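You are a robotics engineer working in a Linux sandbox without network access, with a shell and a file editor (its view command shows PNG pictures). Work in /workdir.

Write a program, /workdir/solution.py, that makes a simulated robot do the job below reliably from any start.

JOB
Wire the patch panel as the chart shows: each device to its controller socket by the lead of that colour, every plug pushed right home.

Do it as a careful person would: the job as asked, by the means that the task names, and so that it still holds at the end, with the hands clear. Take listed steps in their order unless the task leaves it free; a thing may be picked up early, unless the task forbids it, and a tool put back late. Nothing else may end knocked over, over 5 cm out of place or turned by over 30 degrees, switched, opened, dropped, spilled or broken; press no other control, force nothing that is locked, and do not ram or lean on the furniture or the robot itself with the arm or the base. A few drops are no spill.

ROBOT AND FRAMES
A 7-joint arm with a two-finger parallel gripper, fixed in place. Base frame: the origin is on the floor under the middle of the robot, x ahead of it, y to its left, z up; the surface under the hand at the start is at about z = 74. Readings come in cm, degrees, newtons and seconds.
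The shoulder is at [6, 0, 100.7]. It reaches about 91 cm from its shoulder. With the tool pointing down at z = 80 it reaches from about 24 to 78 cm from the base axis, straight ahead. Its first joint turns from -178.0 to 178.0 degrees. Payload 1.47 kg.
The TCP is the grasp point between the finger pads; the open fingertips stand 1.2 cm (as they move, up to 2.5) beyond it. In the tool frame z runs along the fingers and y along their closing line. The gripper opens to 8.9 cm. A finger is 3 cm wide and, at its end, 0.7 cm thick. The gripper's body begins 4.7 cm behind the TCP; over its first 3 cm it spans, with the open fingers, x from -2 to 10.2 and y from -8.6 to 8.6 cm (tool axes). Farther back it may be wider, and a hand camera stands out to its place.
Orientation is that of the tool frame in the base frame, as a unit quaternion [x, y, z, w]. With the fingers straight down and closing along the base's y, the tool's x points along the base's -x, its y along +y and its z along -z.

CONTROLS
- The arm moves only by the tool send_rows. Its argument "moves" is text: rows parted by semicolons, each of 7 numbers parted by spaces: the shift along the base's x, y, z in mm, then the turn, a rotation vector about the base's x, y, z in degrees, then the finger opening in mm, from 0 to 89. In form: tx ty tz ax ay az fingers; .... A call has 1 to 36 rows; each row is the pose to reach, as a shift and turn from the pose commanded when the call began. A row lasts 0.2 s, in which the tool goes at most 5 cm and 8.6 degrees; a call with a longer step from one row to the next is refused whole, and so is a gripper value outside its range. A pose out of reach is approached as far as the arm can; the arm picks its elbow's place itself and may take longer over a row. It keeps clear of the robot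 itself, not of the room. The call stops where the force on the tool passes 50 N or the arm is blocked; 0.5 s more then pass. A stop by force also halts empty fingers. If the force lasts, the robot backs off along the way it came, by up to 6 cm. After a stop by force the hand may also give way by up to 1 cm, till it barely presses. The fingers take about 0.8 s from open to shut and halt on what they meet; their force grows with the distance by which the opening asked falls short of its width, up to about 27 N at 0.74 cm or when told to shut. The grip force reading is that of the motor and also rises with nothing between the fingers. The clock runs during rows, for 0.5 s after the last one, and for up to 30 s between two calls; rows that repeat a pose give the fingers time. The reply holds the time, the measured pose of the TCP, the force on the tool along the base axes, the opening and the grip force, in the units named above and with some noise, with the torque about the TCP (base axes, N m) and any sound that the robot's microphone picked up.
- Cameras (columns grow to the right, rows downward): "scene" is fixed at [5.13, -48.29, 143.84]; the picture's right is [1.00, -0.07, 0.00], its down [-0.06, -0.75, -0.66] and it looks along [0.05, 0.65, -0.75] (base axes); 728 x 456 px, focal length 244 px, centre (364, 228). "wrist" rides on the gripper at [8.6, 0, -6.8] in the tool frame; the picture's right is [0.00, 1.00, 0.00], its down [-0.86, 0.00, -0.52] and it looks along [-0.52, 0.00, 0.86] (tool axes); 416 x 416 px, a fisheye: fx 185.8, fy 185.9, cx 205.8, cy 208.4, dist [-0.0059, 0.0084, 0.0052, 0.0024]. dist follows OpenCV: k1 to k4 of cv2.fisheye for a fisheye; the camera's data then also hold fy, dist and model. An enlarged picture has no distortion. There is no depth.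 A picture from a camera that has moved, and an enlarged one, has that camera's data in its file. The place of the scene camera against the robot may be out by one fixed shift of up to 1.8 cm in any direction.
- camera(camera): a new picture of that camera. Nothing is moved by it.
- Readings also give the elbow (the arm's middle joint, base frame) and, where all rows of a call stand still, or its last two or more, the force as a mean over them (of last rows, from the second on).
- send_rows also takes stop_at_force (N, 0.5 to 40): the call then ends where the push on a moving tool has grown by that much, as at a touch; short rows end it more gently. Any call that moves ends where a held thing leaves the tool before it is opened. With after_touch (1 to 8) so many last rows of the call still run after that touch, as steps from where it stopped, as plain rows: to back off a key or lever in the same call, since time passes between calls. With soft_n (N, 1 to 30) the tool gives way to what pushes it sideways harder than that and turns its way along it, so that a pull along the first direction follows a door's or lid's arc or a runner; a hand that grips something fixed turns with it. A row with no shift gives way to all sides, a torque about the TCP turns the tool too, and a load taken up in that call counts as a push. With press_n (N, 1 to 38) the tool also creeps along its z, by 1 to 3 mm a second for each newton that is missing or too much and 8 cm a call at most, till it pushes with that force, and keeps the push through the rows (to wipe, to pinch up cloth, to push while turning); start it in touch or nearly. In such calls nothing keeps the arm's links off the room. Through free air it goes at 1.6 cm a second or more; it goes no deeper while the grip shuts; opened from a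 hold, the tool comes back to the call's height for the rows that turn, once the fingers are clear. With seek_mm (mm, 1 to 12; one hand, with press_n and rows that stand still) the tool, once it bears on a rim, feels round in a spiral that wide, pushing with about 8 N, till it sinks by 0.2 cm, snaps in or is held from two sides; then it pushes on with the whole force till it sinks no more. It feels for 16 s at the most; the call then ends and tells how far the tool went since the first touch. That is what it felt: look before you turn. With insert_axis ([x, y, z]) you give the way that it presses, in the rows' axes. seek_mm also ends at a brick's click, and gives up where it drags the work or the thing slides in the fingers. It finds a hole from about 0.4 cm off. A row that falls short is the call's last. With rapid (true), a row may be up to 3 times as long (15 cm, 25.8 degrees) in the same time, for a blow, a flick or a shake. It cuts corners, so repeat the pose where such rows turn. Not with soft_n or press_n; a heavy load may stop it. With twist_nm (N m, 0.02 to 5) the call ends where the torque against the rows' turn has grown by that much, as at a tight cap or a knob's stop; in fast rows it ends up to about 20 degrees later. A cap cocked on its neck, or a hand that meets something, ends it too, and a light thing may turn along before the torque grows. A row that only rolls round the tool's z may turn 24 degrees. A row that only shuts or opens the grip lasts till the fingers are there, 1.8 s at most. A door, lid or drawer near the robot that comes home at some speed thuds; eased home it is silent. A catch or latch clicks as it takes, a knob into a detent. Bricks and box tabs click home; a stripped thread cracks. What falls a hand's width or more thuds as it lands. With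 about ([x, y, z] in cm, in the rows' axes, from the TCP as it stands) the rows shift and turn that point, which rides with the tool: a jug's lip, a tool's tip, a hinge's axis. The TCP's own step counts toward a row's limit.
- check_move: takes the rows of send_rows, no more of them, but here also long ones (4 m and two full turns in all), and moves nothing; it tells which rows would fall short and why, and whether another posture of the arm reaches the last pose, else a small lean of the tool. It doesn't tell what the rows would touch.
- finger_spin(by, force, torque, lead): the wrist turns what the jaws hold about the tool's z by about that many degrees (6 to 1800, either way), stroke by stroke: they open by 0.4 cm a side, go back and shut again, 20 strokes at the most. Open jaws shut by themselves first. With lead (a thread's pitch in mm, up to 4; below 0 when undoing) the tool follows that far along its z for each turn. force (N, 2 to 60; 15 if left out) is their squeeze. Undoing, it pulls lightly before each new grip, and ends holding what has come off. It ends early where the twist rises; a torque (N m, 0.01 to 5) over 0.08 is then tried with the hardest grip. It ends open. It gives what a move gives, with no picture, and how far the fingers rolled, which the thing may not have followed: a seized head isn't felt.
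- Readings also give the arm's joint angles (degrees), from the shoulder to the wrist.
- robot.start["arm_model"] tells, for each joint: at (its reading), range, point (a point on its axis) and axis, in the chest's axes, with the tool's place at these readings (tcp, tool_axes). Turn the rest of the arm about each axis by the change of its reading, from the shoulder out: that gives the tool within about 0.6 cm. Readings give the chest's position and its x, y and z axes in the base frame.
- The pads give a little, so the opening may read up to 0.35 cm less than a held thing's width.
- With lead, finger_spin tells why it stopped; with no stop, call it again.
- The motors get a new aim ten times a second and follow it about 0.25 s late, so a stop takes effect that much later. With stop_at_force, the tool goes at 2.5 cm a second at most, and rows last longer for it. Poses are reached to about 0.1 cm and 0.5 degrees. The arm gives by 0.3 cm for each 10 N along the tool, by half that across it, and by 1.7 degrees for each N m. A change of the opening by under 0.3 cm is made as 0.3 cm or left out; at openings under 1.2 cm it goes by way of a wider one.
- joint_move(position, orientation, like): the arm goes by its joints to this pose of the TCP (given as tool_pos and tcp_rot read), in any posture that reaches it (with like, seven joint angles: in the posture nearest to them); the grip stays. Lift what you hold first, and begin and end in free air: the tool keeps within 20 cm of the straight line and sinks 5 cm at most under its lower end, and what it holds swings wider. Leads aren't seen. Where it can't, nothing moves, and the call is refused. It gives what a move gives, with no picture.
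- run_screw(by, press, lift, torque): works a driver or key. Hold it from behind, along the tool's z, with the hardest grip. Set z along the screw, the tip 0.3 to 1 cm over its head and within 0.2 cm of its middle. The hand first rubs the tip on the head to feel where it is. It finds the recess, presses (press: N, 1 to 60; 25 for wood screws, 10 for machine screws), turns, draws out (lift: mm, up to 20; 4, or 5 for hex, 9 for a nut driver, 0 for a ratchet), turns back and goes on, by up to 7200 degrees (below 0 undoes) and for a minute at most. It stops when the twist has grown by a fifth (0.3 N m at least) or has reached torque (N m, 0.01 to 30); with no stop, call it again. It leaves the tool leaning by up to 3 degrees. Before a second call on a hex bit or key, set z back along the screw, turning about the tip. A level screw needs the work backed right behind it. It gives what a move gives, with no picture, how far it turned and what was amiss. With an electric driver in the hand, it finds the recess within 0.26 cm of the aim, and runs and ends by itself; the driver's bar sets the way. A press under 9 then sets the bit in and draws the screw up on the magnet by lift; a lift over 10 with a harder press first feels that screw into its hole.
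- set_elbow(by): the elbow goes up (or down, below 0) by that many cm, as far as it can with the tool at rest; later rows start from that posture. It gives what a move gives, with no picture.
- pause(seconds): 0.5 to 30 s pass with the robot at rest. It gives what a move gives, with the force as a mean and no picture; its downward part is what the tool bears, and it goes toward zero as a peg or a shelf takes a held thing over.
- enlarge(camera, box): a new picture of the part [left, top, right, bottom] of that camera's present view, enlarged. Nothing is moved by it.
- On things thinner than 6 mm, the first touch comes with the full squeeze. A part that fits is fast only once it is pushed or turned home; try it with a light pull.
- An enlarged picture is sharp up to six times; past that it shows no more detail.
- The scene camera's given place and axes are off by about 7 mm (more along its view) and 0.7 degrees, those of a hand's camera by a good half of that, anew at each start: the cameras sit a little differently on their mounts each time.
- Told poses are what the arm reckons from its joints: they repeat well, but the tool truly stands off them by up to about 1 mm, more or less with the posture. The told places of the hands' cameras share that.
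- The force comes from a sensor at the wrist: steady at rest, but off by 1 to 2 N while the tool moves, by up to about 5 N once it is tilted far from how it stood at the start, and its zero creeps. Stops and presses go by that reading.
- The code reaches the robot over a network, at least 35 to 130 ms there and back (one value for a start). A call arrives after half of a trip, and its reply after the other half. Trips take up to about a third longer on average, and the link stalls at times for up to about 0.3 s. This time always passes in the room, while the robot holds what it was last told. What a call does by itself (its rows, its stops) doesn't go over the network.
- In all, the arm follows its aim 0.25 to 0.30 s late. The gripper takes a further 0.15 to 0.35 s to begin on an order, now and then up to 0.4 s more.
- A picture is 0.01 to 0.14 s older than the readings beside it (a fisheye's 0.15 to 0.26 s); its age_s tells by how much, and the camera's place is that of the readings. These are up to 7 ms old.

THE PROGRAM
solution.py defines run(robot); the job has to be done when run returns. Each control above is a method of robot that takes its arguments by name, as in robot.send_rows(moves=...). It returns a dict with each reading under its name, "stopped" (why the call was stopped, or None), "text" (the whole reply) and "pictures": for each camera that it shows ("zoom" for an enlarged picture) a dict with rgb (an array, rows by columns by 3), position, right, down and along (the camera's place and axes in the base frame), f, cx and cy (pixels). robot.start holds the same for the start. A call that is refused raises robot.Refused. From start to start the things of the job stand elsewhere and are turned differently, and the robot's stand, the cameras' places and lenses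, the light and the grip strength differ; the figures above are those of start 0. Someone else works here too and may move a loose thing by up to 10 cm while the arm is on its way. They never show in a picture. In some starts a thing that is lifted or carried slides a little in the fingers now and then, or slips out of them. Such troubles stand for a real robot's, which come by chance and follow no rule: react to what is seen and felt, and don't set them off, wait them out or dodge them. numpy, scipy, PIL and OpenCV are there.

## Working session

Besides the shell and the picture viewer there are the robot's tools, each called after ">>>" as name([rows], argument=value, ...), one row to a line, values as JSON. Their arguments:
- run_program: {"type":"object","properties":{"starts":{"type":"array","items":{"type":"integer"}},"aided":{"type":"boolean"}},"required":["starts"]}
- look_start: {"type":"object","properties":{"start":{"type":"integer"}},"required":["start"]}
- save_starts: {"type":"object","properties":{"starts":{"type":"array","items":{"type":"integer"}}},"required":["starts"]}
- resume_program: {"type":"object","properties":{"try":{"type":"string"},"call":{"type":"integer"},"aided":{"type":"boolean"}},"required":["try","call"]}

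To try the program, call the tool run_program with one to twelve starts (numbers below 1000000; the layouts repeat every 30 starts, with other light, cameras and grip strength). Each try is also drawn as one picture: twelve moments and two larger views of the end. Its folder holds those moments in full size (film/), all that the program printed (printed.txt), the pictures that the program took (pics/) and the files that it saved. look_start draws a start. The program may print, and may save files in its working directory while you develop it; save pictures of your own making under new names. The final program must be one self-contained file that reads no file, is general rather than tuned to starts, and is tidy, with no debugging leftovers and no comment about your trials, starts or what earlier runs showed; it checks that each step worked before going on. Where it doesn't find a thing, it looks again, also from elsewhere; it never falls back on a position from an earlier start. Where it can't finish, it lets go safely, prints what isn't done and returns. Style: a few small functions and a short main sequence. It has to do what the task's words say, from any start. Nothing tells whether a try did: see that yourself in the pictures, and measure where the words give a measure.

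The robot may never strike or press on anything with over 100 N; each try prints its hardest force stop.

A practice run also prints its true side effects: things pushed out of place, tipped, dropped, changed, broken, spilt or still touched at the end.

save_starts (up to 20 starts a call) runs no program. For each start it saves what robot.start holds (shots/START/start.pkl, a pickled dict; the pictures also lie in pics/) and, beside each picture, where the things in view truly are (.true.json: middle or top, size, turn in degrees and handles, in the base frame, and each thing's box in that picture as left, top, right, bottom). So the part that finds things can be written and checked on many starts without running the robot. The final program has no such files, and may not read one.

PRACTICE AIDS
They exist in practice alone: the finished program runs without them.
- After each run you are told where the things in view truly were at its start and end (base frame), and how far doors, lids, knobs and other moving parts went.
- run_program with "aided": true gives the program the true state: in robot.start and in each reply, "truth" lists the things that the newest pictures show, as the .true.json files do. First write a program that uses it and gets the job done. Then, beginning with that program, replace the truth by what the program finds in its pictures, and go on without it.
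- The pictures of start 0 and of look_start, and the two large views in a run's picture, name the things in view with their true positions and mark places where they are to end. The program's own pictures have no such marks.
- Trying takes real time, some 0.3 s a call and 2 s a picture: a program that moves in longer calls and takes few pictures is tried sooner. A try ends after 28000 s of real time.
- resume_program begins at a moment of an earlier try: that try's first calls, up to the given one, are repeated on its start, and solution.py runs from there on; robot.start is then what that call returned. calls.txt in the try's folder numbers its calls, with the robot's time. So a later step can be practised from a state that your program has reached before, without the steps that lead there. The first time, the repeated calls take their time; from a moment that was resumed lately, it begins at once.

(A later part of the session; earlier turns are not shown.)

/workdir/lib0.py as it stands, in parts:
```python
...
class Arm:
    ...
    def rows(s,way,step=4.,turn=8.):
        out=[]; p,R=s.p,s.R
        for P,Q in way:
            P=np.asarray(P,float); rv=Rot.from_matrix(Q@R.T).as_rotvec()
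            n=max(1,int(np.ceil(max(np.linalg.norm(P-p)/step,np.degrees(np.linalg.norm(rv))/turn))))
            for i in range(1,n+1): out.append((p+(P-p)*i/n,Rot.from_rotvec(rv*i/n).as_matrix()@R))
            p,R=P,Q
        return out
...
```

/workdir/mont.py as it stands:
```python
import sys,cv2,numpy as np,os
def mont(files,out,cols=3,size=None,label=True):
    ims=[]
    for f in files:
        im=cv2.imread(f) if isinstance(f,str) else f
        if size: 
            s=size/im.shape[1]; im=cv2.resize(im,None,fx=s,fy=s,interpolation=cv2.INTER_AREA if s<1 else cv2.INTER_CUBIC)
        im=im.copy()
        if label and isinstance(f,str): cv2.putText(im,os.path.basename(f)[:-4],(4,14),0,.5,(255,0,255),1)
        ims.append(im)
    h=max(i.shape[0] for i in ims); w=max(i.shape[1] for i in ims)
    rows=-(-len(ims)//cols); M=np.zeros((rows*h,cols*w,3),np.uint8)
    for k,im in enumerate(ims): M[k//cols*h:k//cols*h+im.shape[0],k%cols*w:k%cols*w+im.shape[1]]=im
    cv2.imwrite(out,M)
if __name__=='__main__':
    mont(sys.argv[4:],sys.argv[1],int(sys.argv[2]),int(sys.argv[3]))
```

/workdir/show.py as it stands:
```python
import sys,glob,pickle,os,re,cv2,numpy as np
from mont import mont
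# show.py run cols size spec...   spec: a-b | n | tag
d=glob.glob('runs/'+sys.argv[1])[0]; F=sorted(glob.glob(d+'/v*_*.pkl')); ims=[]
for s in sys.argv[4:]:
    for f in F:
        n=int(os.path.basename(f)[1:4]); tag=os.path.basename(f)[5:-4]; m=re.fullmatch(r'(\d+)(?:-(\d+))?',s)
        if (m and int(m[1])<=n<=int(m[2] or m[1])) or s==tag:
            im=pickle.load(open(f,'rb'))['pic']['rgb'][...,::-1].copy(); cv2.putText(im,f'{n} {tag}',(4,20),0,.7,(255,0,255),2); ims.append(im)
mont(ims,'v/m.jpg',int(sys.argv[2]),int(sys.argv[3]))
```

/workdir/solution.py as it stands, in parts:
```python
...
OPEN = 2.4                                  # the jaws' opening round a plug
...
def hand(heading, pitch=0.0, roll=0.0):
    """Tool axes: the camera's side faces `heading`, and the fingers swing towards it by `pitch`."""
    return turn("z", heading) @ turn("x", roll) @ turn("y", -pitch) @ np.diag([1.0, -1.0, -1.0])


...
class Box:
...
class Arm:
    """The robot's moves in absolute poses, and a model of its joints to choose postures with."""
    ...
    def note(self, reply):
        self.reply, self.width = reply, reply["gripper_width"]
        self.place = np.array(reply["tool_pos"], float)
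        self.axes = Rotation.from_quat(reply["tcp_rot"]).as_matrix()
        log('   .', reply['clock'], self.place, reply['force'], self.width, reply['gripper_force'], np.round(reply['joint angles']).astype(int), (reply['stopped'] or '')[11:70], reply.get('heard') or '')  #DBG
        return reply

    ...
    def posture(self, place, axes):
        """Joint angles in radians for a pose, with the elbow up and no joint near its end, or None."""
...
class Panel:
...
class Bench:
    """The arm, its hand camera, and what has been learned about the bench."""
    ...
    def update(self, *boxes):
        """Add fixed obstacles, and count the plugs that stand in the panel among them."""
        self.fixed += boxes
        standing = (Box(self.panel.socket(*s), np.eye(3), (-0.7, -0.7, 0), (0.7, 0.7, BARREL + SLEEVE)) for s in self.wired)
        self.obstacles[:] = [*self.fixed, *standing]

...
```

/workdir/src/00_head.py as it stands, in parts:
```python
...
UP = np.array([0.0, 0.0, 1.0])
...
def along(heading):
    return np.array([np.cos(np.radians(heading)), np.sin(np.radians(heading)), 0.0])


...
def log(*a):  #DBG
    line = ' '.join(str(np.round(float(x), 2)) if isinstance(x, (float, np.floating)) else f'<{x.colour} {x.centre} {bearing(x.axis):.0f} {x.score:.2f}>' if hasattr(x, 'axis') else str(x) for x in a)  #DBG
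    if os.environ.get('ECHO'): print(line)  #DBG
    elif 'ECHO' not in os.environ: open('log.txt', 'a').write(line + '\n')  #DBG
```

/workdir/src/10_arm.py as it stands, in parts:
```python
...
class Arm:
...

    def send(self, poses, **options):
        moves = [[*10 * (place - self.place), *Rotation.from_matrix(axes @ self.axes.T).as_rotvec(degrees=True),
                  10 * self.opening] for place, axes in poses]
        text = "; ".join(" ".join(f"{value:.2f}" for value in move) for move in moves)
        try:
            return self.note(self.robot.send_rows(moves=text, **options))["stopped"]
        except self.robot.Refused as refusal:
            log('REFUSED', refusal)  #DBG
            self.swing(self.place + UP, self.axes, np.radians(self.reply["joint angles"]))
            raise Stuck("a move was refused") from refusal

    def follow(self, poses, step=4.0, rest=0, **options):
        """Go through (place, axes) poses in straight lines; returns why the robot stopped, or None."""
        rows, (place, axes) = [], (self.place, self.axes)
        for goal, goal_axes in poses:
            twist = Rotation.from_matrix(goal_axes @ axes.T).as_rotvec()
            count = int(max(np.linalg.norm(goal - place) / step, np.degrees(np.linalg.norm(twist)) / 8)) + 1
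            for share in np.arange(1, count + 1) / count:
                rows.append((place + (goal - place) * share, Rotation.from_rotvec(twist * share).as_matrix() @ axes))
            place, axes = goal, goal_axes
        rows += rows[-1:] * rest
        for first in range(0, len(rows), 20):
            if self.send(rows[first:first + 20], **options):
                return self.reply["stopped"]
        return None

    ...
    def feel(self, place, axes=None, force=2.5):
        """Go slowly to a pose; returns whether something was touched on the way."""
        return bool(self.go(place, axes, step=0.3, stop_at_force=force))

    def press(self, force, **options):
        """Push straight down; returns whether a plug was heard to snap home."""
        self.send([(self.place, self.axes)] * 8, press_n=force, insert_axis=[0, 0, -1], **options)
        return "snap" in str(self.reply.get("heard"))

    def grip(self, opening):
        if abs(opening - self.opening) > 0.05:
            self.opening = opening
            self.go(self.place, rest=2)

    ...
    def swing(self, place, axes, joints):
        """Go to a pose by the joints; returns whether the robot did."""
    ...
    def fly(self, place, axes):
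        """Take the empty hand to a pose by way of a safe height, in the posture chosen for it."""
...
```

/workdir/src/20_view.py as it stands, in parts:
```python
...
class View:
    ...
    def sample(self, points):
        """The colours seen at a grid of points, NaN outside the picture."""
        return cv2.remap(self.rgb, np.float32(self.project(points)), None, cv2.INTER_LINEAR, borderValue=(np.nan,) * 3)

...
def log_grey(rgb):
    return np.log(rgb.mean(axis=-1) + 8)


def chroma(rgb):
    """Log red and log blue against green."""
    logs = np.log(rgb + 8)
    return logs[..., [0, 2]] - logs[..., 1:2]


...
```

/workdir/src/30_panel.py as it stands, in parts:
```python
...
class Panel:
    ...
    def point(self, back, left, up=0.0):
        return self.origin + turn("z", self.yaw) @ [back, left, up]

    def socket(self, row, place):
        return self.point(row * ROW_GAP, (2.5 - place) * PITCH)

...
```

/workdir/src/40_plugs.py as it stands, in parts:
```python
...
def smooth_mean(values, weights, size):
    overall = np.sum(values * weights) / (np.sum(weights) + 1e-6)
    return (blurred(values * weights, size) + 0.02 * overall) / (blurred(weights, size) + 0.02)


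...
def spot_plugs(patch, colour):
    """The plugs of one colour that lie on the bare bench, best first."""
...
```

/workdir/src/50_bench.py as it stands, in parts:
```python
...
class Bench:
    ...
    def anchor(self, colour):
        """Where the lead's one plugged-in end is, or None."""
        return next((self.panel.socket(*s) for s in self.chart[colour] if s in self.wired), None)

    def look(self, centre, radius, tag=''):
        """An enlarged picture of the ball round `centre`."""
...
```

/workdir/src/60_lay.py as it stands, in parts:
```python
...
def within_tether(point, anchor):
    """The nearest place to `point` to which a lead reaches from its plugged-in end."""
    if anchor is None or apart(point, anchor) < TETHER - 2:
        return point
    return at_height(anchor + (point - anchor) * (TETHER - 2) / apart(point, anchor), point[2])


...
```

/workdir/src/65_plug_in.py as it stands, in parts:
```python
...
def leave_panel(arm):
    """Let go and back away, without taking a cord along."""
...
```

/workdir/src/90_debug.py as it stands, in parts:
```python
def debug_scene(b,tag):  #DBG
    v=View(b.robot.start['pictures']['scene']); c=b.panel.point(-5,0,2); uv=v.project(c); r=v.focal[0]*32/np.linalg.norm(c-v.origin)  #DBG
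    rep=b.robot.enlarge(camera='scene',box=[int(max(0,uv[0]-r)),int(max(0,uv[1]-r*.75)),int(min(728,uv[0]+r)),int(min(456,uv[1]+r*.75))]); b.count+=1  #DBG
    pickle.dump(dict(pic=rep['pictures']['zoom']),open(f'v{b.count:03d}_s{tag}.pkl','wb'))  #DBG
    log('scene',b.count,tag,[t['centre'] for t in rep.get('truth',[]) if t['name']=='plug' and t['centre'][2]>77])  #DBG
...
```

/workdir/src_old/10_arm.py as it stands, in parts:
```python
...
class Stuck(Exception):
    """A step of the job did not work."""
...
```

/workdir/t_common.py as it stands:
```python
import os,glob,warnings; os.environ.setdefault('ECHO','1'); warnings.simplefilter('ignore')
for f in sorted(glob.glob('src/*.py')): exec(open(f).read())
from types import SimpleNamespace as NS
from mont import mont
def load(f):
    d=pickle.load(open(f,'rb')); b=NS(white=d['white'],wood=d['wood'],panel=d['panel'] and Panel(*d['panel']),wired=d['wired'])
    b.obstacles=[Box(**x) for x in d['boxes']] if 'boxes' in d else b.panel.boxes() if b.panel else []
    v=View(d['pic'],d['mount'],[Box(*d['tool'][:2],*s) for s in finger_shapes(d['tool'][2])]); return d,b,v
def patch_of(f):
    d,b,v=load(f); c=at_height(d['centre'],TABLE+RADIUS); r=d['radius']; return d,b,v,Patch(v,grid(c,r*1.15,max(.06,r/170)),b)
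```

View /workdir/v/m.jpg

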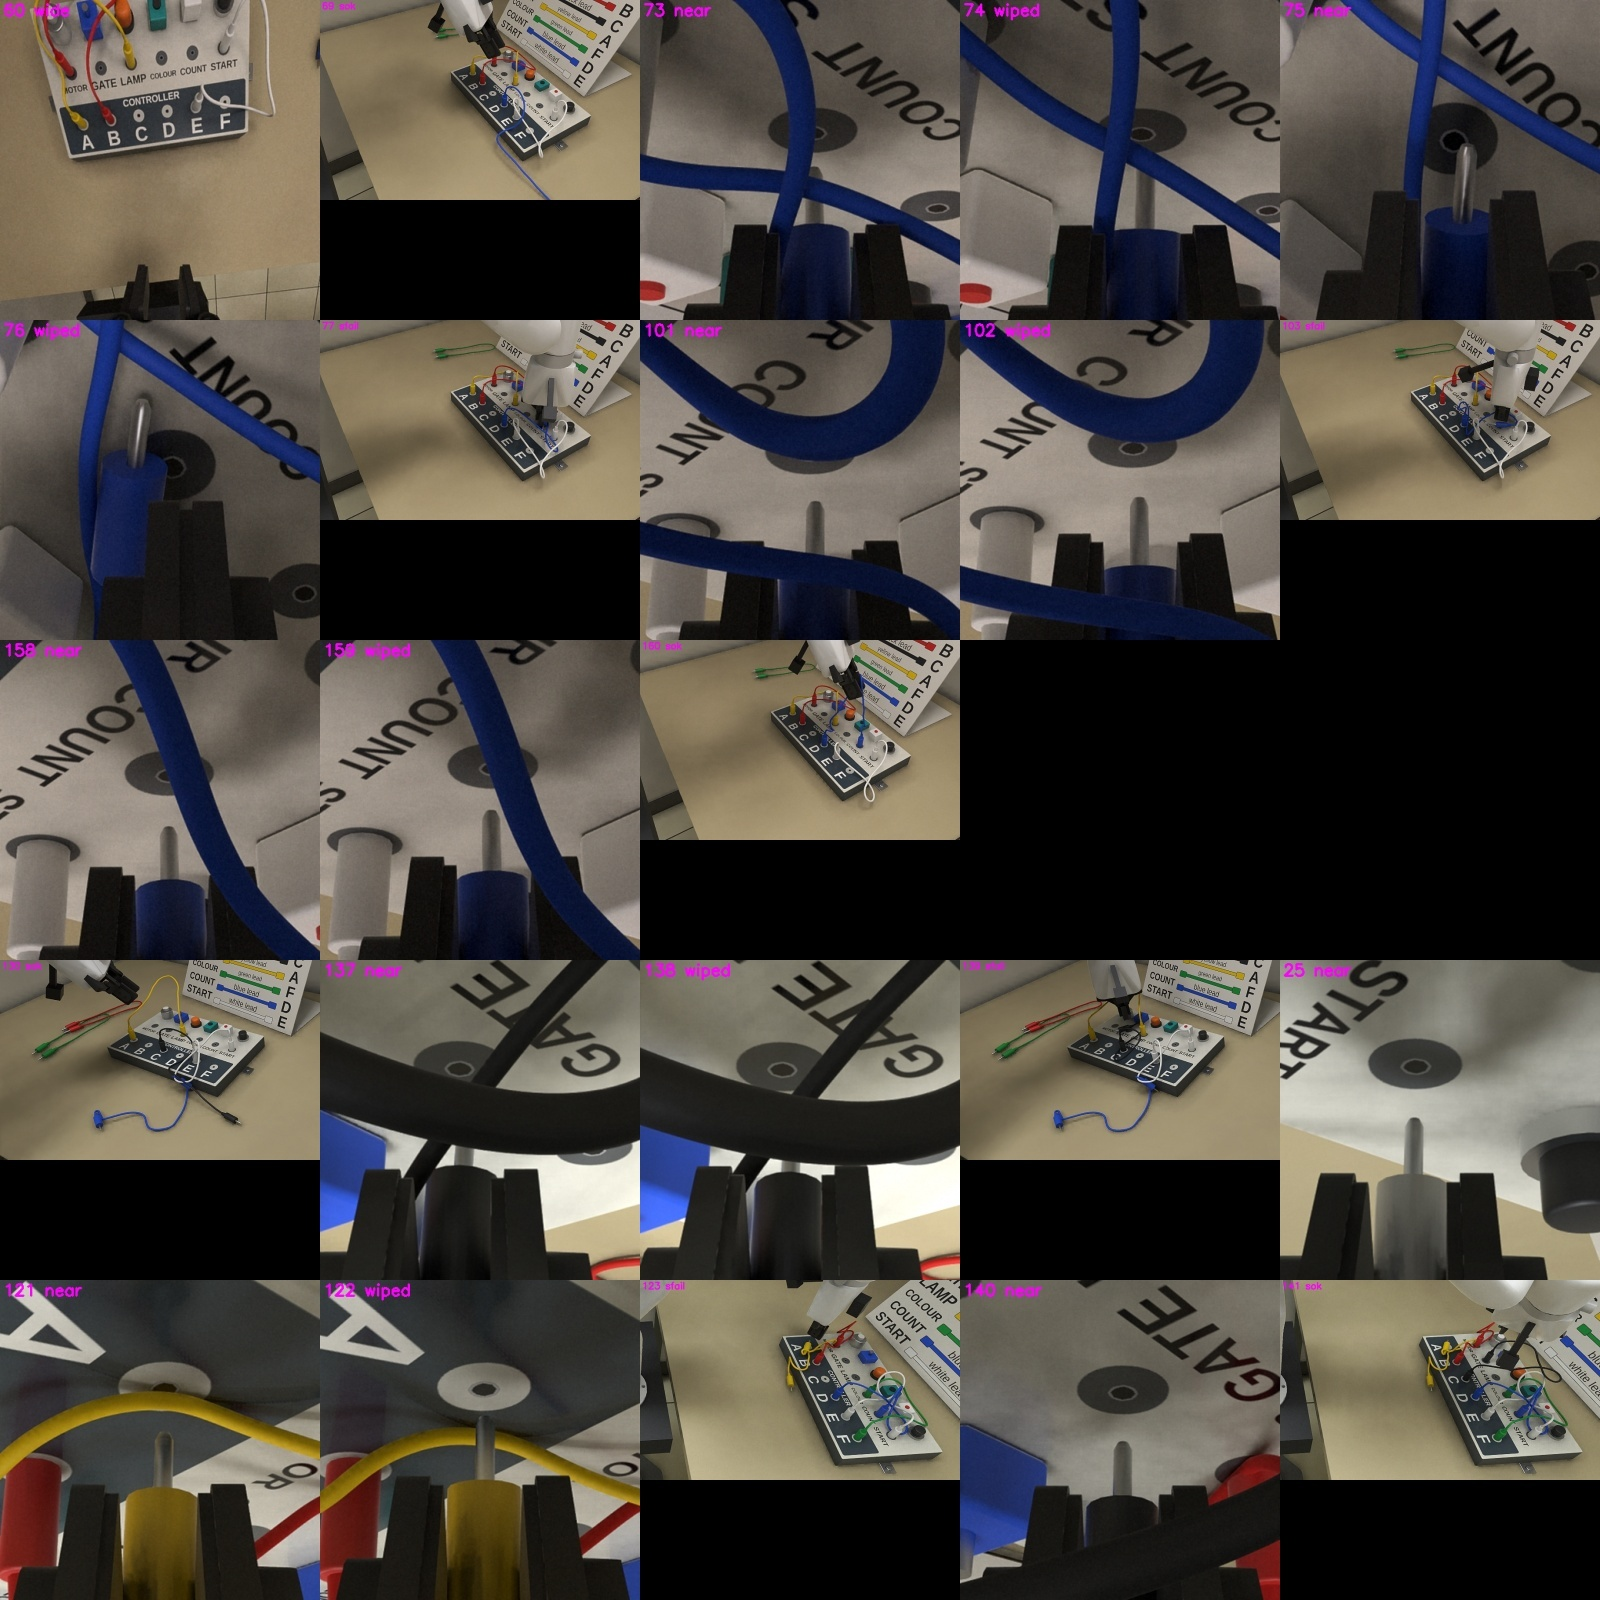

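```bash
cd /workdir && python show.py 012_start3 5 320 102-105 112 148-150 188-190 199-201 && cp v/m.jpg v/a.jpg && python show.py 012_start1 5 320 132-133 148-155 && cp v/m.jpg v/b.jpg && python show.py 012_start8 5 320 108-110 118-120 26-28 && python -c "
import cv2,numpy as np
a=[cv2.imread('v/'+n+'.jpg') for n in 'abm']; cv2.imwrite('v/m.jpg',cv2.resize(np.vstack(a),None,fx=.85,fy=.85))"; grep -A3 -E 'pic (149|150|189|190) ' runs/012_start3/log.txt | grep -E 'again|pic'; grep -B12 'did not stay' runs/012_start8/log.txt | cut -c1-160
```

```text
  pic 149 close [144, 127, 266, 248]
again <black [37.47 -3.04 74.65] 160 0.74> -> <black [34.89 -0.7  74.65] 160 0.60>
  pic 150 close [155, 175, 254, 273]
again <black [34.89 -0.7  74.65] 160 0.60> -> None
  pic 189 close [144, 127, 266, 248]
again <black [37.75 -3.04 74.65] 160 0.69> -> <black [35.05 -0.82 74.65] 160 0.51>
  pic 190 close [155, 174, 254, 272]
again <black [35.05 -0.82 74.65] 160 0.51> -> None
  pic 118 close [144, 126, 266, 248]
again <blue [30.84 -9.37 74.65] -110 0.86> -> <blue [30.97 -9.08 74.65] -109 0.87>
   . 1119.6 [31.02 -9.1  79.75] [-0.2, -0.3, -0.2] 2.08 0.0 [-21 -20   1 169   1  30  88]  
  pic 119 close [157, 173, 255, 272]
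again <blue [30.97 -9.08 74.65] -109 0.87> -> <blue [30.9  -9.03 74.65] -108 0.87>
pinch (-109.99999999999999, 0, 0) [0.09 0.1  0.05 0.09 0.01 0.09]
   . 1120.8 [31.22 -8.01 78.64] [0.0, -0.3, -0.2] 2.08 0.0 [-20 -17   3 170   1  27  91]  
   . 1123.3 [31.26 -8.09 76.52] [-0.4, -0.5, 0.2] 2.08 0.2 [-20 -11   3 170   1  21  91] row 9: the force on the tool changed by as much as was aske 
pinch touch [ 0.04 -0.01  0.02]
   . 1124.1 [31.26 -8.1  76.63] [-0.4, -0.6, -0.2] 2.08 0.1 [-20 -12   3 170   1  21  91]  
   . 1126.0 [31.25 -8.1  76.64] [-0.3, -0.3, 0.3] 1.24 28.0 [-20 -12   3 170   1  21  91]  
   . 1127.5 [31.47 -5.46 86.7 ] [-0.6, -0.5, -0.6] 1.2 27.8 [-17 -36   5 166   4  50  94] row 5: the held thing left the tool; the commanded pose is  
STUCK the blue lead did not stay in the hand
```

View /workdir/v/m.jpg

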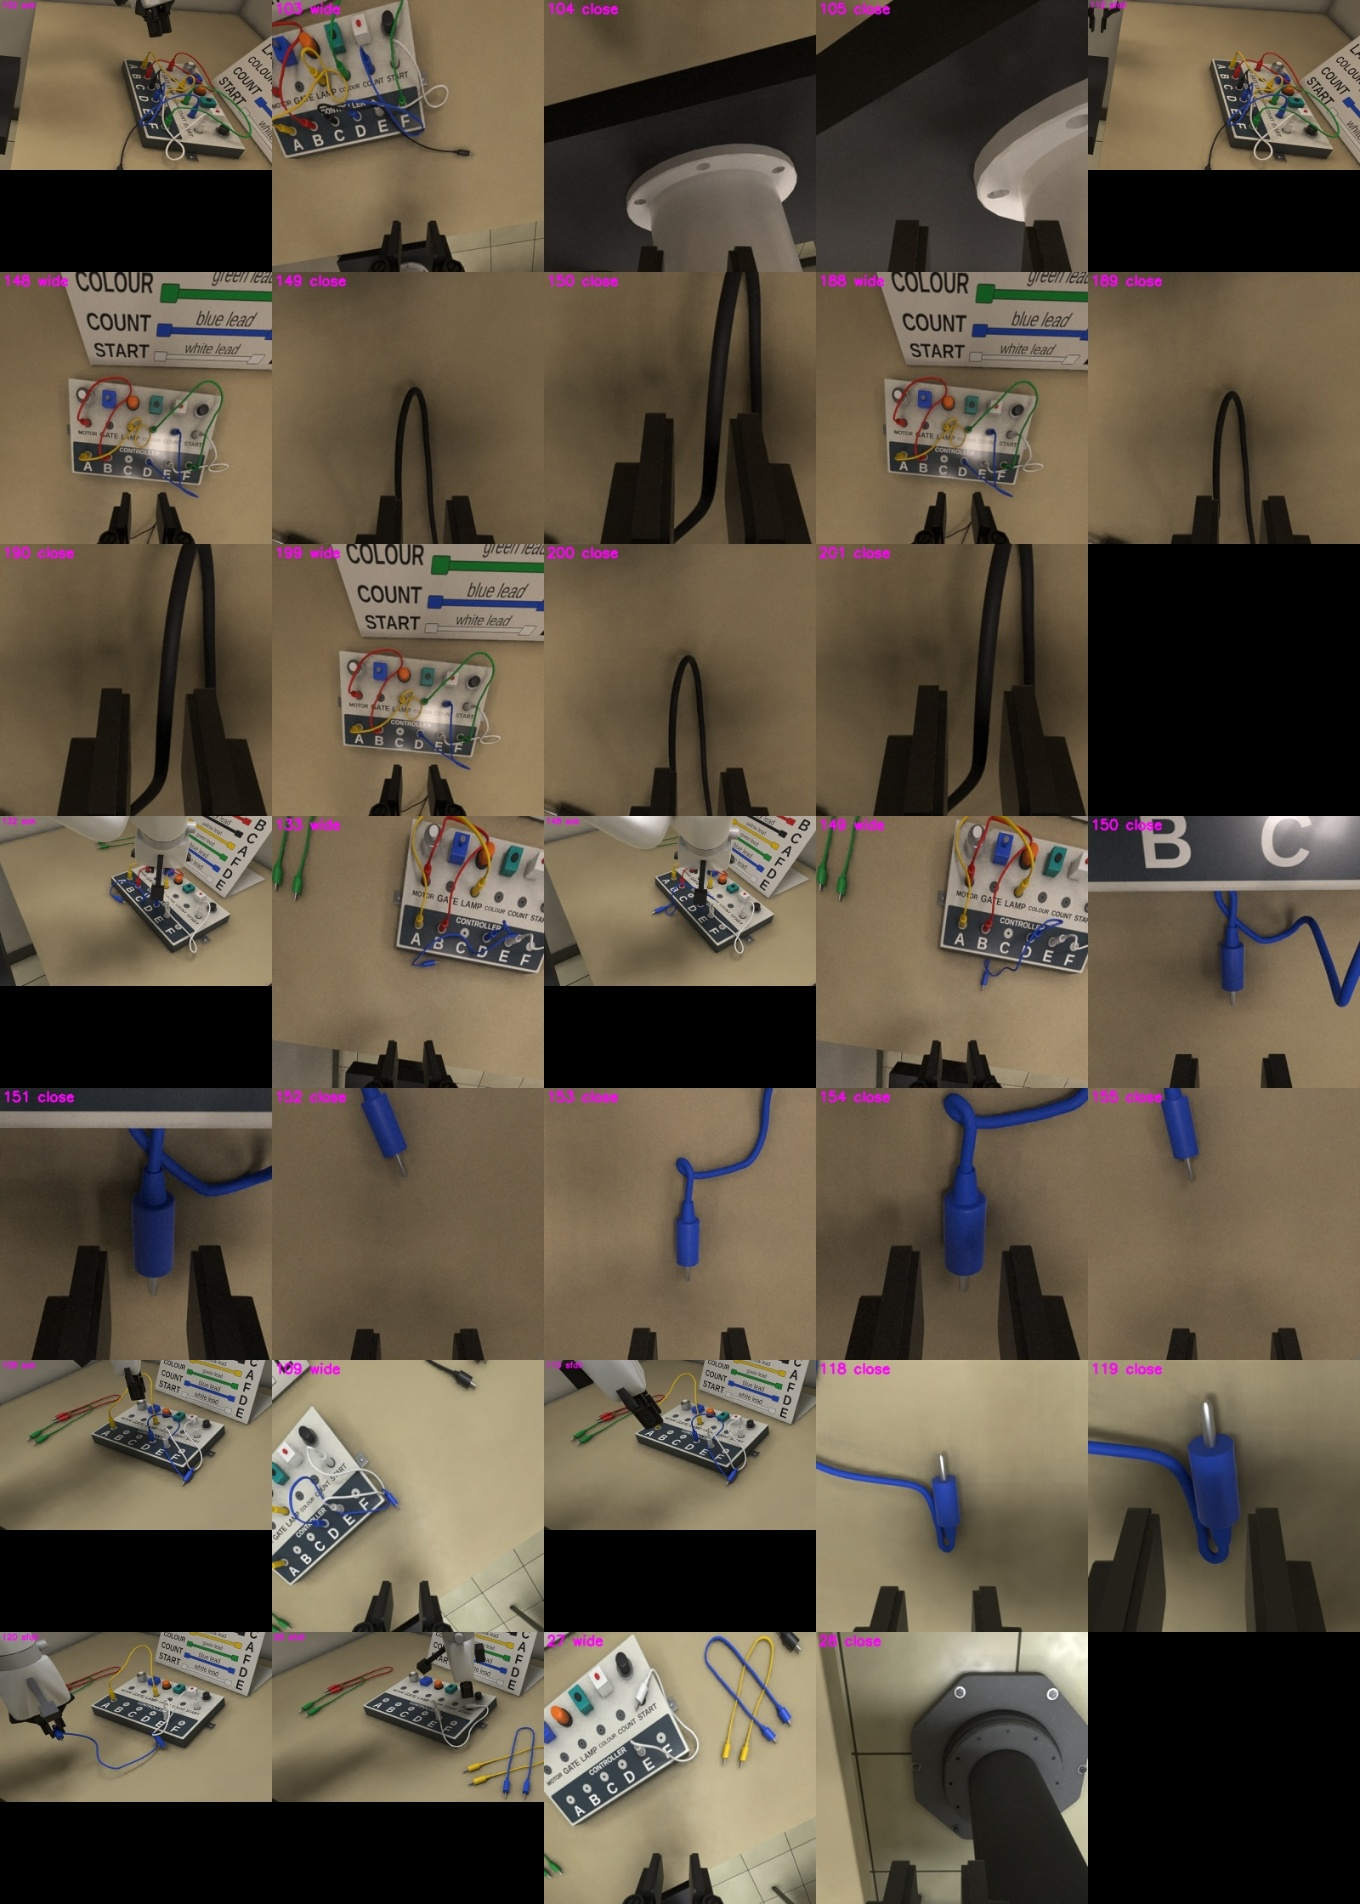

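```bash
cd /workdir && cat > mkexp.py <<'EOF'
# mkexp.py RUN PIC exp.py : solution.py = src + restore() from that picture's state + experiment
import sys,glob,pickle,base64,re,zlib,numpy as np
run,n,exp=sys.argv[1:4]
f=glob.glob(f'runs/{run}/v{int(n):03d}_*.pkl')[0]; d=pickle.load(open(f,'rb')); d.pop('truth',None)
lay=int(run.split('start')[1])%30; st=pickle.load(open(f'shots/{lay}/start.pkl','rb'))
if int(run.split('start')[1])>=30: st=pickle.load(open(f'runs/{run}/start.pkl','rb'))
st={k:v for k,v in st.items() if k not in('truth',)}
for p in st['pictures'].values(): p['rgb']=np.zeros_like(p['rgb'])
d['pic']=None
blob=base64.b64encode(zlib.compress(pickle.dumps((st,d)))).decode()
src=''.join(open(f).read() for f in sorted(glob.glob('src/*.py')))
src+=f'''
def restore(robot):
    import base64,zlib
    st,d=pickle.loads(zlib.decompress(base64.b64decode("{blob}")))
    class R:
        start=st
        def __getattr__(s,k): return getattr(robot,k)
    b=Bench(R()); b.mount=d['mount']; b.panel=Panel(*d['panel']); b.white=d['white']; b.wood=d['wood']; b.wired=set(d['wired'])
    b.chart={{'red':((0,1),(1,0)),'black':((0,2),(1,1)),'yellow':((0,0),(1,2)),'green':((0,5),(1,3)),'blue':((0,3),(1,4)),'white':((0,4),(1,5))}}
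    b.update(*[Box(**x) for x in d['boxes'][:4]])
    b.arm.note(robot.send_rows(moves='0 0 0 0 0 0 %.1f'%(0 if robot.start['gripper_force']>15 else 10*robot.start['gripper_width'])) if 'tool_pos' not in robot.start else robot.start)
    b.arm.opening=0 if b.arm.reply['gripper_force']>15 else OPEN
    b.held=d['centre']; return b
'''
open('solution.py','w').write(src+open(exp).read()); compile(open('solution.py').read(),'s','exec')
print('clock',d['clock']); print([l for l in open(f'runs/{run}/calls.txt') if abs(float(l.split()[1])-d['clock'])<0.3])
EOF
python - <<'EOF'
exec(open('t_common.py').read())
st=pickle.load(open('shots/1/start.pkl','rb')); a=Arm(NS(start=st),[])
for x in (51.8,56.9,63.9):
  for y in (-20,0,20):
    print(x,y,''.join('#' if a.posture(np.array([x,y,81.]),hand(h,-28)) is not None else '.' for h in range(-170,171,10)),
      ''.join('#' if a.posture(np.array([x+5,y,102.]),hand(h,30)) is not None else '.' for h in range(-170,171,10)),
      ''.join('#' if a.posture(np.array([x+5,y,102.]),hand(h,0)) is not None else '.' for h in range(-170,171,10)))
for x in (34,45,55):
  for z in (110,122): print(x,z,[''.join('#' if a.posture(np.array([x,y,z]),hand(h,62)) is not None else '.' for h in range(-170,171,10)) for y in (-25,0,25)])
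EOF
```

```text
   . 0.0 [ 43.75   5.12 107.23] [0.0, 0.0, 0.0] 8.87 0.2 [  83  -41  -53  117  -32   91 -142]  
51.8 -20 ################################### ###############################.... ################################..#
51.8 0 ################################### ################################### .#################################.
51.8 20 ################################### ....############################### #..################################
56.9 -20 ################################### ...#########################....... #################################.#
56.9 0 ################################### ...#############################... ###################################
56.9 20 ################################### .......#########################... #.#################################
63.9 -20 ############.......################ ......###################.......... #################################.#
63.9 0 ################################### .......#####################....... ###################################
63.9 20 ################.......############ ..........###################...... #.#################################
34 110 ['###################################', '.###############...###############.', '###################################']
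34 122 ['############################.......', '###################################', '.......############################']
45 110 ['############################.......', '###################################', '.......############################']
45 122 ['..########################.........', '...#############################...', '.........########################..']
55 110 ['....######################.........', '.....#########################.....', '.........######################....']
55 122 ['.....####################..........', '......#######################......', '..........####################.....']
```

```bash
cd /workdir && python - <<'EOF'
import re
s=open('src/10_arm.py').read()
a=s.index('    def send(self'); b=s.index('    def follow(')
s=s[:a]+'''    def send(self, shifts, twists, **options):
        moves = [[*10 * shift, *twist, 10 * self.opening] for shift, twist in zip(shifts, twists)]
        text = "; ".join(" ".join(f"{value:.2f}" for value in move) for move in moves)
        try:
            return self.note(self.robot.send_rows(moves=text, **options))["stopped"]
        except self.robot.Refused as refusal:
            log('REFUSED', refusal)  #DBG
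            self.swing(self.place + UP, self.axes, np.radians(self.reply["joint angles"]))
            raise Stuck("a move was refused") from refusal

'''+s[b:]
s=s.replace('''            if self.send(rows[first:first + 20], **options):
                return''','''            places, turns = (np.array(column) for column in zip(*rows[first:first + 20]))
            if self.send(places - self.place, Rotation.from_matrix(turns @ self.axes.T).as_rotvec(degrees=True), **options):
                return''')
a=s.index('    def press(self'); b=s.index('    def grip(')
s=s[:a]+'''    def strain(self, step, count):
        """Push the held plug up or down in steps, giving way to side loads; yields the load after each step."""
        rest, start, sent, load = np.array(self.reply["force"]), self.place, np.zeros(3), np.zeros(3)
        try:
            for _ in range(count):
                shift = np.array([*np.clip(0.03 * load[:2], -0.12, 0.12), step])
                if self.send([shift] * 3, np.zeros((3, 3))):
                    return
                sent, load = sent + shift, self.reply["force"] - rest
                yield load[2]
        finally:
            if not self.reply["stopped"]:
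                self.send([self.place - start - sent] * 2, np.zeros((2, 3)))

'''+s[b:]
open('src/10_arm.py','w').write(s)
EOF
cat > e1.py <<'EOF'
def shot(b,tag): debug_scene(b,tag)
def push(arm):
    for load in arm.strain(-0.2,16):
        print(round(load,1),arm.place,arm.reply['force'],arm.reply.get('heard'))
        if load>20 or arm.reply.get('heard'): break
    print(arm.place,arm.reply['force'])
def run(robot):
    b=restore(robot); arm=b.arm; colour='blue'; socket=(1,4)
    tip=(b.held+along(arm.heading)*2.8-arm.place)@arm.axes
    A,S=b.anchor(colour),b.panel.socket(*socket); h0=arm.heading; h1=130*np.sign((S-A)[1]); far=-along(h1); up=hand(h1,-28)
    at=lambda p,R:(p-R@tip,R)
    W=[(within_tether(arm.place+UP*10,A),arm.axes),(A+[-7,0,22],hand(.4*(h0+h1),20)),(A+far*13+UP*23,hand(.7*h1,0)),at(S+far*9+UP*11,hand(h1,-15)),at(S+UP*6,up),at(S+UP*1,up)]
    for w in W:
        print(arm.follow([w],step=3),arm.place-w[0]); shot(b,'x')
    b.look(S+UP,4,'near'); arm.feel(S-UP*1-up@tip,force=2); push(arm); b.look(S+UP,4,'near')
    leave_panel(arm); arm.fly(b.panel.point(-6,0,22),hand(0,15)); b.look(b.panel.point(3.5,0,1),18,'end'); shot(b,'x')
EOF
python mkexp.py 012_start1 72 e1.py
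```

```text
clock 554.3
['322 554.3 s send_rows\n', '323 554.4 s enlarge\n']
```

>>> resume_program(try="012_start1", call=322)

```text
start 1: the program ran to its end; ended at 592 s after 33 calls; force stops 0; side effects: none; picture: runs/015_start1/film.png
truly, at the start (base frame, cm): patch lead middle [71.7, 32.0, 74.2]; plug middle [61.0, 36.8, 74.6], turned -104.0 degrees; plug middle [60.0, 32.9, 74.6], turned -104.0 degrees; patch lead middle [50.8, 16.6, 74.6]; plug middle [41.7, 23.5, 74.6], turned -120.0 degrees; plug middle [39.8, 20.0, 74.6], turned -120.0 degrees; patch lead middle [60.0, 22.2, 74.2]; plug middle [49.3, 17.3, 74.6], turned -55.0 degrees; plug middle [51.6, 14.0, 74.6], turned -55.0 degrees; patch lead middle [56.1, -30.1, 74.2]; plug middle [46.6, -24.1, 74.6], turned -120.0 degrees; plug middle [44.6, -27.6, 74.6], turned -120.0 degrees; patch lead middle [74.8, -37.3, 74.2]; plug middle [63.5, -34.6, 74.6], turned -94.0 degrees; plug middle [63.2, -38.6, 74.6], turned -94.0 degrees; patch lead middle [60.9, -40.7, 74.2]
truly, at the end (base frame, cm): patch lead middle [71.7, 32.0, 74.2]; plug middle [61.0, 36.8, 74.6], turned -104.0 degrees; plug middle [60.0, 32.9, 74.6], turned -104.0 degrees; patch lead middle [66.5, 2.5, 81.0]; plug middle [63.8, 7.0, 79.0], turned 176.0 degrees; plug middle [56.8, 2.2, 78.5], turned -48.0 degrees; patch lead middle [57.7, -18.9, 80.7]; plug middle [56.8, -12.2, 78.5], turned -30.0 degrees; plug middle [63.8, -17.0, 78.5], turned -94.0 degrees; patch lead middle [66.1, 5.6, 80.7]; plug middle [56.8, 7.0, 78.5], turned -138.0 degrees; plug middle [63.8, -2.6, 78.5], turned -15.0 degrees; patch lead middle [64.8, -10.4, 80.0]; plug middle [56.8, -7.4, 78.5], turned -134.0 degrees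; plug middle [63.8, -12.2, 78.5], turned 113.0 degrees; patch lead middle [60.9, -40.6, 74.2]
None [-0.13  0.06 -0.02]
None [0.04 0.01 0.11]
None [ 0.03 -0.07 -0.13]
None [-0.01  0.05  0.06]
None [0.03 0.03 0.07]
None [ 0.05 -0.05 -0.  ]
1.9 [ 62.62 -13.51  82.  ] [0.5, 1.9, 1.7] None
4.2 [ 62.64 -13.5   81.84] [-0.9, 1.6, 4.0] None
4.9 [ 62.6  -13.54  81.77] [-0.1, 1.4, 4.7] None
4.3 [ 62.62 -13.5   81.45] [-0.4, 0.4, 4.1] None
7.1 [ 62.61 -13.52  81.42] [-1.7, 0.7, 6.9] None
9.4 [ 62.62 -13.52  81.37] [-3.0, 1.0, 9.2] None
11.2 [ 62.6  -13.54  81.3 ] [-2.3, 0.8, 11.0] None
12.9 [ 62.6  -13.55  81.26] [-2.3, 1.5, 12.7] None
9.2 [ 62.61 -13.56  80.83] [0.1, 0.3, 9.0] snap
[ 62.61 -13.59  80.84] [1.8, 1.9, 1.0]
```

```bash
cd /workdir && python show.py 015_start1 4 420 sx near end
```

```text
(no output)
```

View /workdir/v/m.jpg

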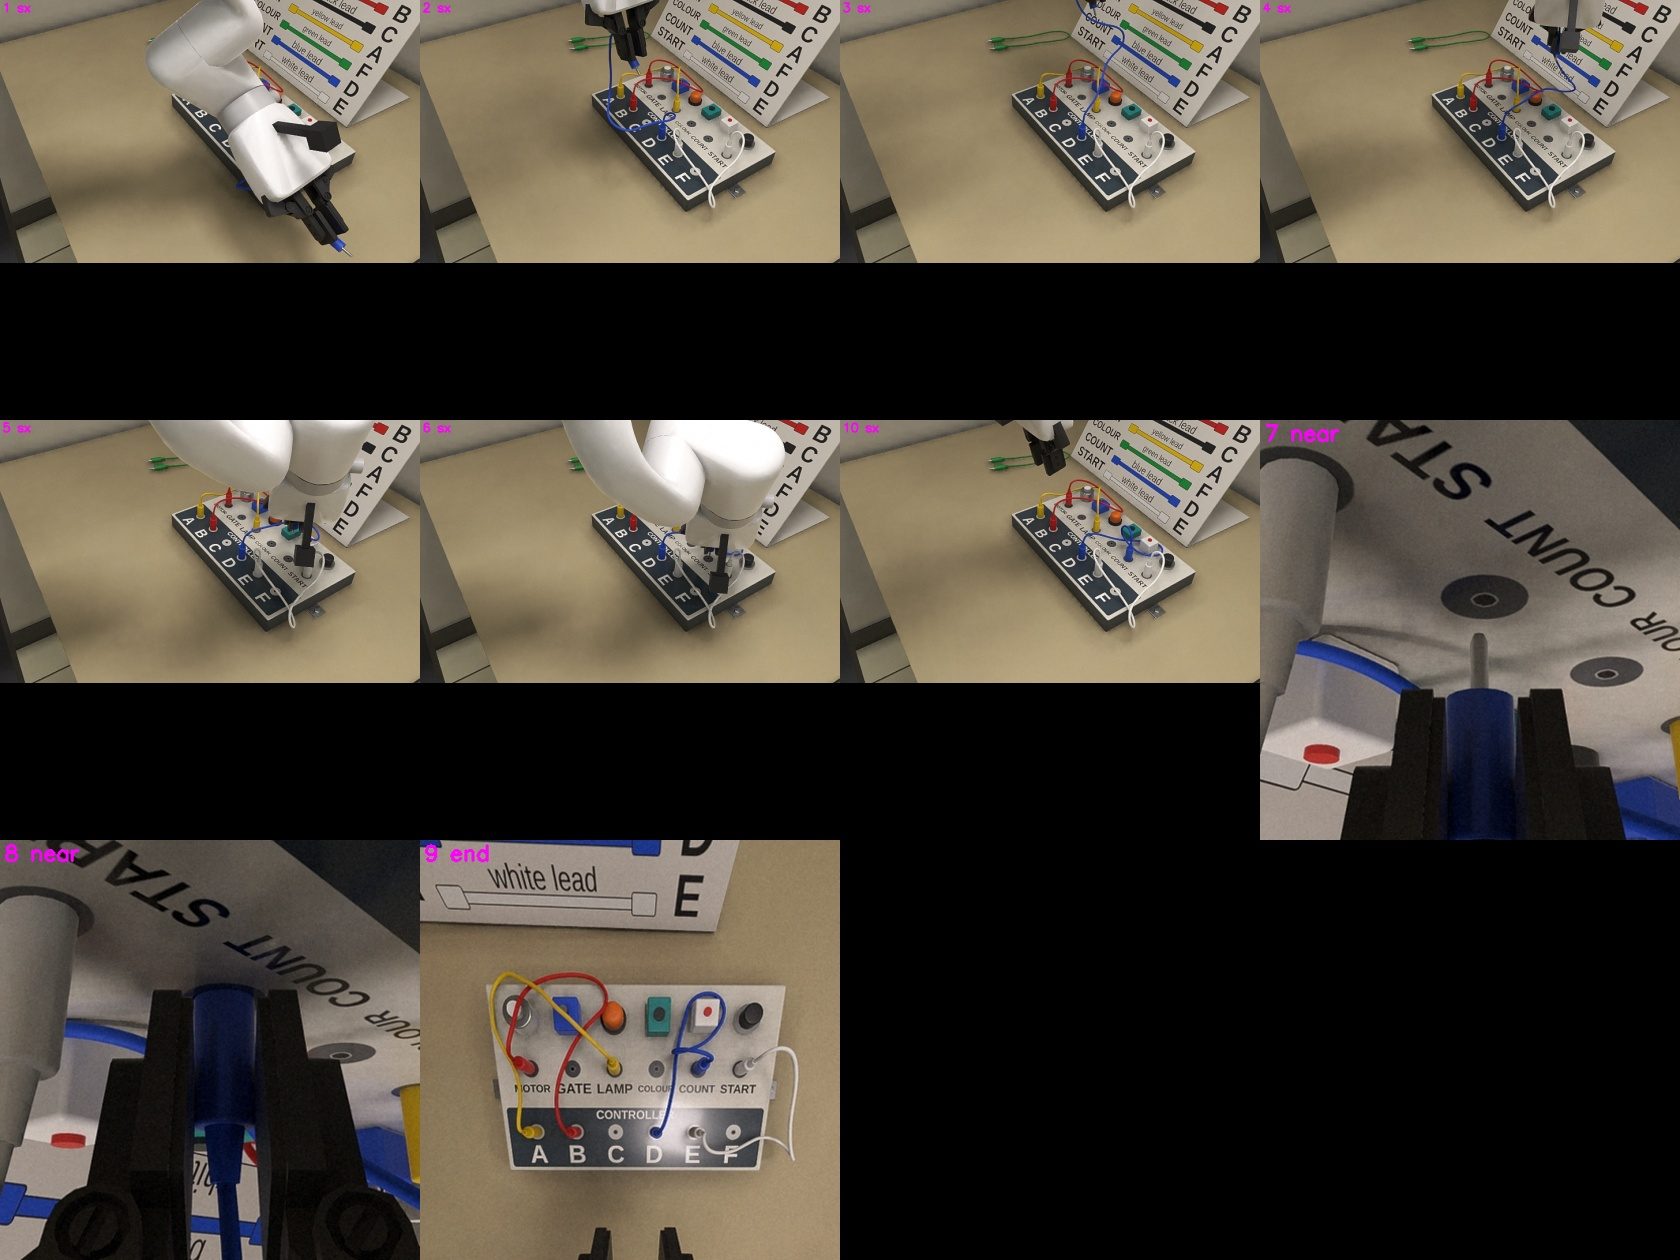

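```bash
cd /workdir && cat > t_blk.py <<'EOF'
exec(open('t_common.py').read())
ims=[]
for run,n in [('012_start0',126),('012_start0',128),('012_start0',134),('012_start0',138),('012_start0',139),('012_start3',95),('012_start3',97),('012_start3',100),('012_start8',123),('012_start8',131)]:
    f=glob.glob(f'runs/{run}/v{n:03d}_*.pkl')[0]; d,b,v,p=patch_of(f)
    rgb=np.nan_to_num(v.sample(p.points),nan=100); tint,grey=chroma(rgb)-b.white,log_grey(rgb); wood=b.wood-b.white
    plain=p.bare&(np.linalg.norm(tint-wood,axis=-1)<.08); light=grey-smooth_mean(grey,plain,1.5/p.step)
    P=spot_plugs(p,'black'); log(run,n,wood,*P)
    c=np.array(np.unravel_index(np.argmin(np.linalg.norm(p.points-P[0].centre,axis=-1)),grey.shape)); r=int(3.5/p.step)
    cut=lambda a:cv2.resize(np.uint8(np.clip(a,0,255))[max(0,c[0]-r):c[0]+r,max(0,c[1]-r):c[1]+r],(200,200),interpolation=0)
    g=lambda a:np.dstack([a]*3)
    ims+=[cut(rgb[...,::-1]*1.5),cut(g(-light*128)),cut(g(np.linalg.norm(tint,axis=-1)*500)),cut(g(p.match['black']*255))]
mont(ims,'v/m.jpg',8,200)
EOF
python t_blk.py; grep -A12 'pic 60 ' runs/012_start0/log.txt | grep effort; grep -A12 'pic 62 ' runs/012_start0/log.txt | grep effort
```

```text
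012_start0 126 [ 0.06 -0.16] <black [ 37.84 -43.59  74.65] 150 0.78> <black [ 40.02 -40.19  74.65] 150 0.77>
012_start0 128 [ 0.06 -0.16] <black [ 39.86 -40.2   74.65] 150 0.77> <black [ 38.74 -43.76  74.65] -30 0.58>
012_start0 134 [ 0.06 -0.16] <black [17.75 -7.93 74.65] -100 0.86> <black [13.1  -3.03 74.65] -110 0.86> <black [ 40.31 -24.87  74.65] -140 0.70>
012_start0 138 [ 0.06 -0.16] <black [ 30.95 -22.57  74.65] -150 0.75>
012_start0 139 [ 0.06 -0.16] <black [ 30.95 -22.44  74.65] -150 0.79>
012_start3 95 [ 0.07 -0.16] <black [ 48.49 -40.74  74.65] -150 0.69> <black [ 46.8  -37.07  74.65] -150 0.63>
012_start3 97 [ 0.07 -0.16] <black [ 46.89 -36.94  74.65] -150 0.77>
012_start3 100 [ 0.07 -0.16] <black [33.6  11.2  74.65] 110 0.95>
012_start8 123 [ 0.07 -0.14] <black [ 55.98 -54.9   74.65] -150 0.70> <black [ 54.14 -51.37  74.65] -150 0.70>
012_start8 131 [ 0.07 -0.14] <black [17.79 -9.11 74.65] -90 0.90> <black [ 43.   -32.17  74.65] -100 0.70>
  effort <black [17.86  0.19 74.65] 90 0.86> 0.28 True 0.0 18.66 0
  effort <black [17.92 11.25 74.65] -90 0.85> 0.15 True 0.0 24.17 0
  effort <black [17.72 -3.72 74.65] -100 0.85> 0.29 True 0.0 18.1 0
  effort <black [17.38 18.31 74.65] 100 0.82> 0.47 True 0.0 29.72 0
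  effort <black [12.86  1.53 74.65] 100 0.81> 0.53 True 0.0 23.83 0
  effort <black [12.98 -2.89 74.65] -90 0.79> 0.51 True 0.0 22.89 0
  effort <black [17.72 15.18 74.65] -100 0.66> 0.37 True 0.0 27.1 0
  effort <black [11.93 20.46 74.65] -170 0.65> 0.55 True 0.0 34.91 0
  effort <yellow [ 61.31 -25.72  74.65] -150 0.83> 0.26 True 0.0 32.86 0
  effort <yellow [ 62.39 -29.07  74.65] -100 0.58> 0.09 True 0.0 35.86 0
  effort <blue [ 46.78 -31.61  74.65] -150 0.99> 0.05 False 3.22 28.76 0
  effort <blue [ 61.54 -27.58  74.65] 30 0.64> 0.44 False 3.22 34.24 0
  effort <black [ 37.91 -43.63  74.65] 150 0.77> 0.0 False 0.0 38.65 0
  effort <black [ 39.95 -40.2   74.65] 150 0.77> 0.0 False 0.0 35.4 0
  effort <yellow [ 63.25 -29.15  74.65] -160 0.99> 0.14 True 0.0 36.56 0
  effort <yellow [ 61.66 -25.6   74.65] -150 0.94> 0.25 True 0.0 33.06 0
  effort <yellow [ 64.87 -24.05  74.65] 20 0.74> 0.36 True 0.0 34.76 0
  effort <yellow [ 73.25 -24.36  74.65] -50 0.68> 0.0 True 0.0 42.17 0
  effort <yellow [ 65.53 -25.96  74.65] -140 0.61> 0.35 True 0.0 36.38 0
  effort <blue [ 48.79 -35.14  74.65] -150 1.00> 0.0 True 0.0 32.79 0
  effort <blue [ 46.67 -31.75  74.65] -150 1.00> 0.0 True 0.0 28.85 0
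```

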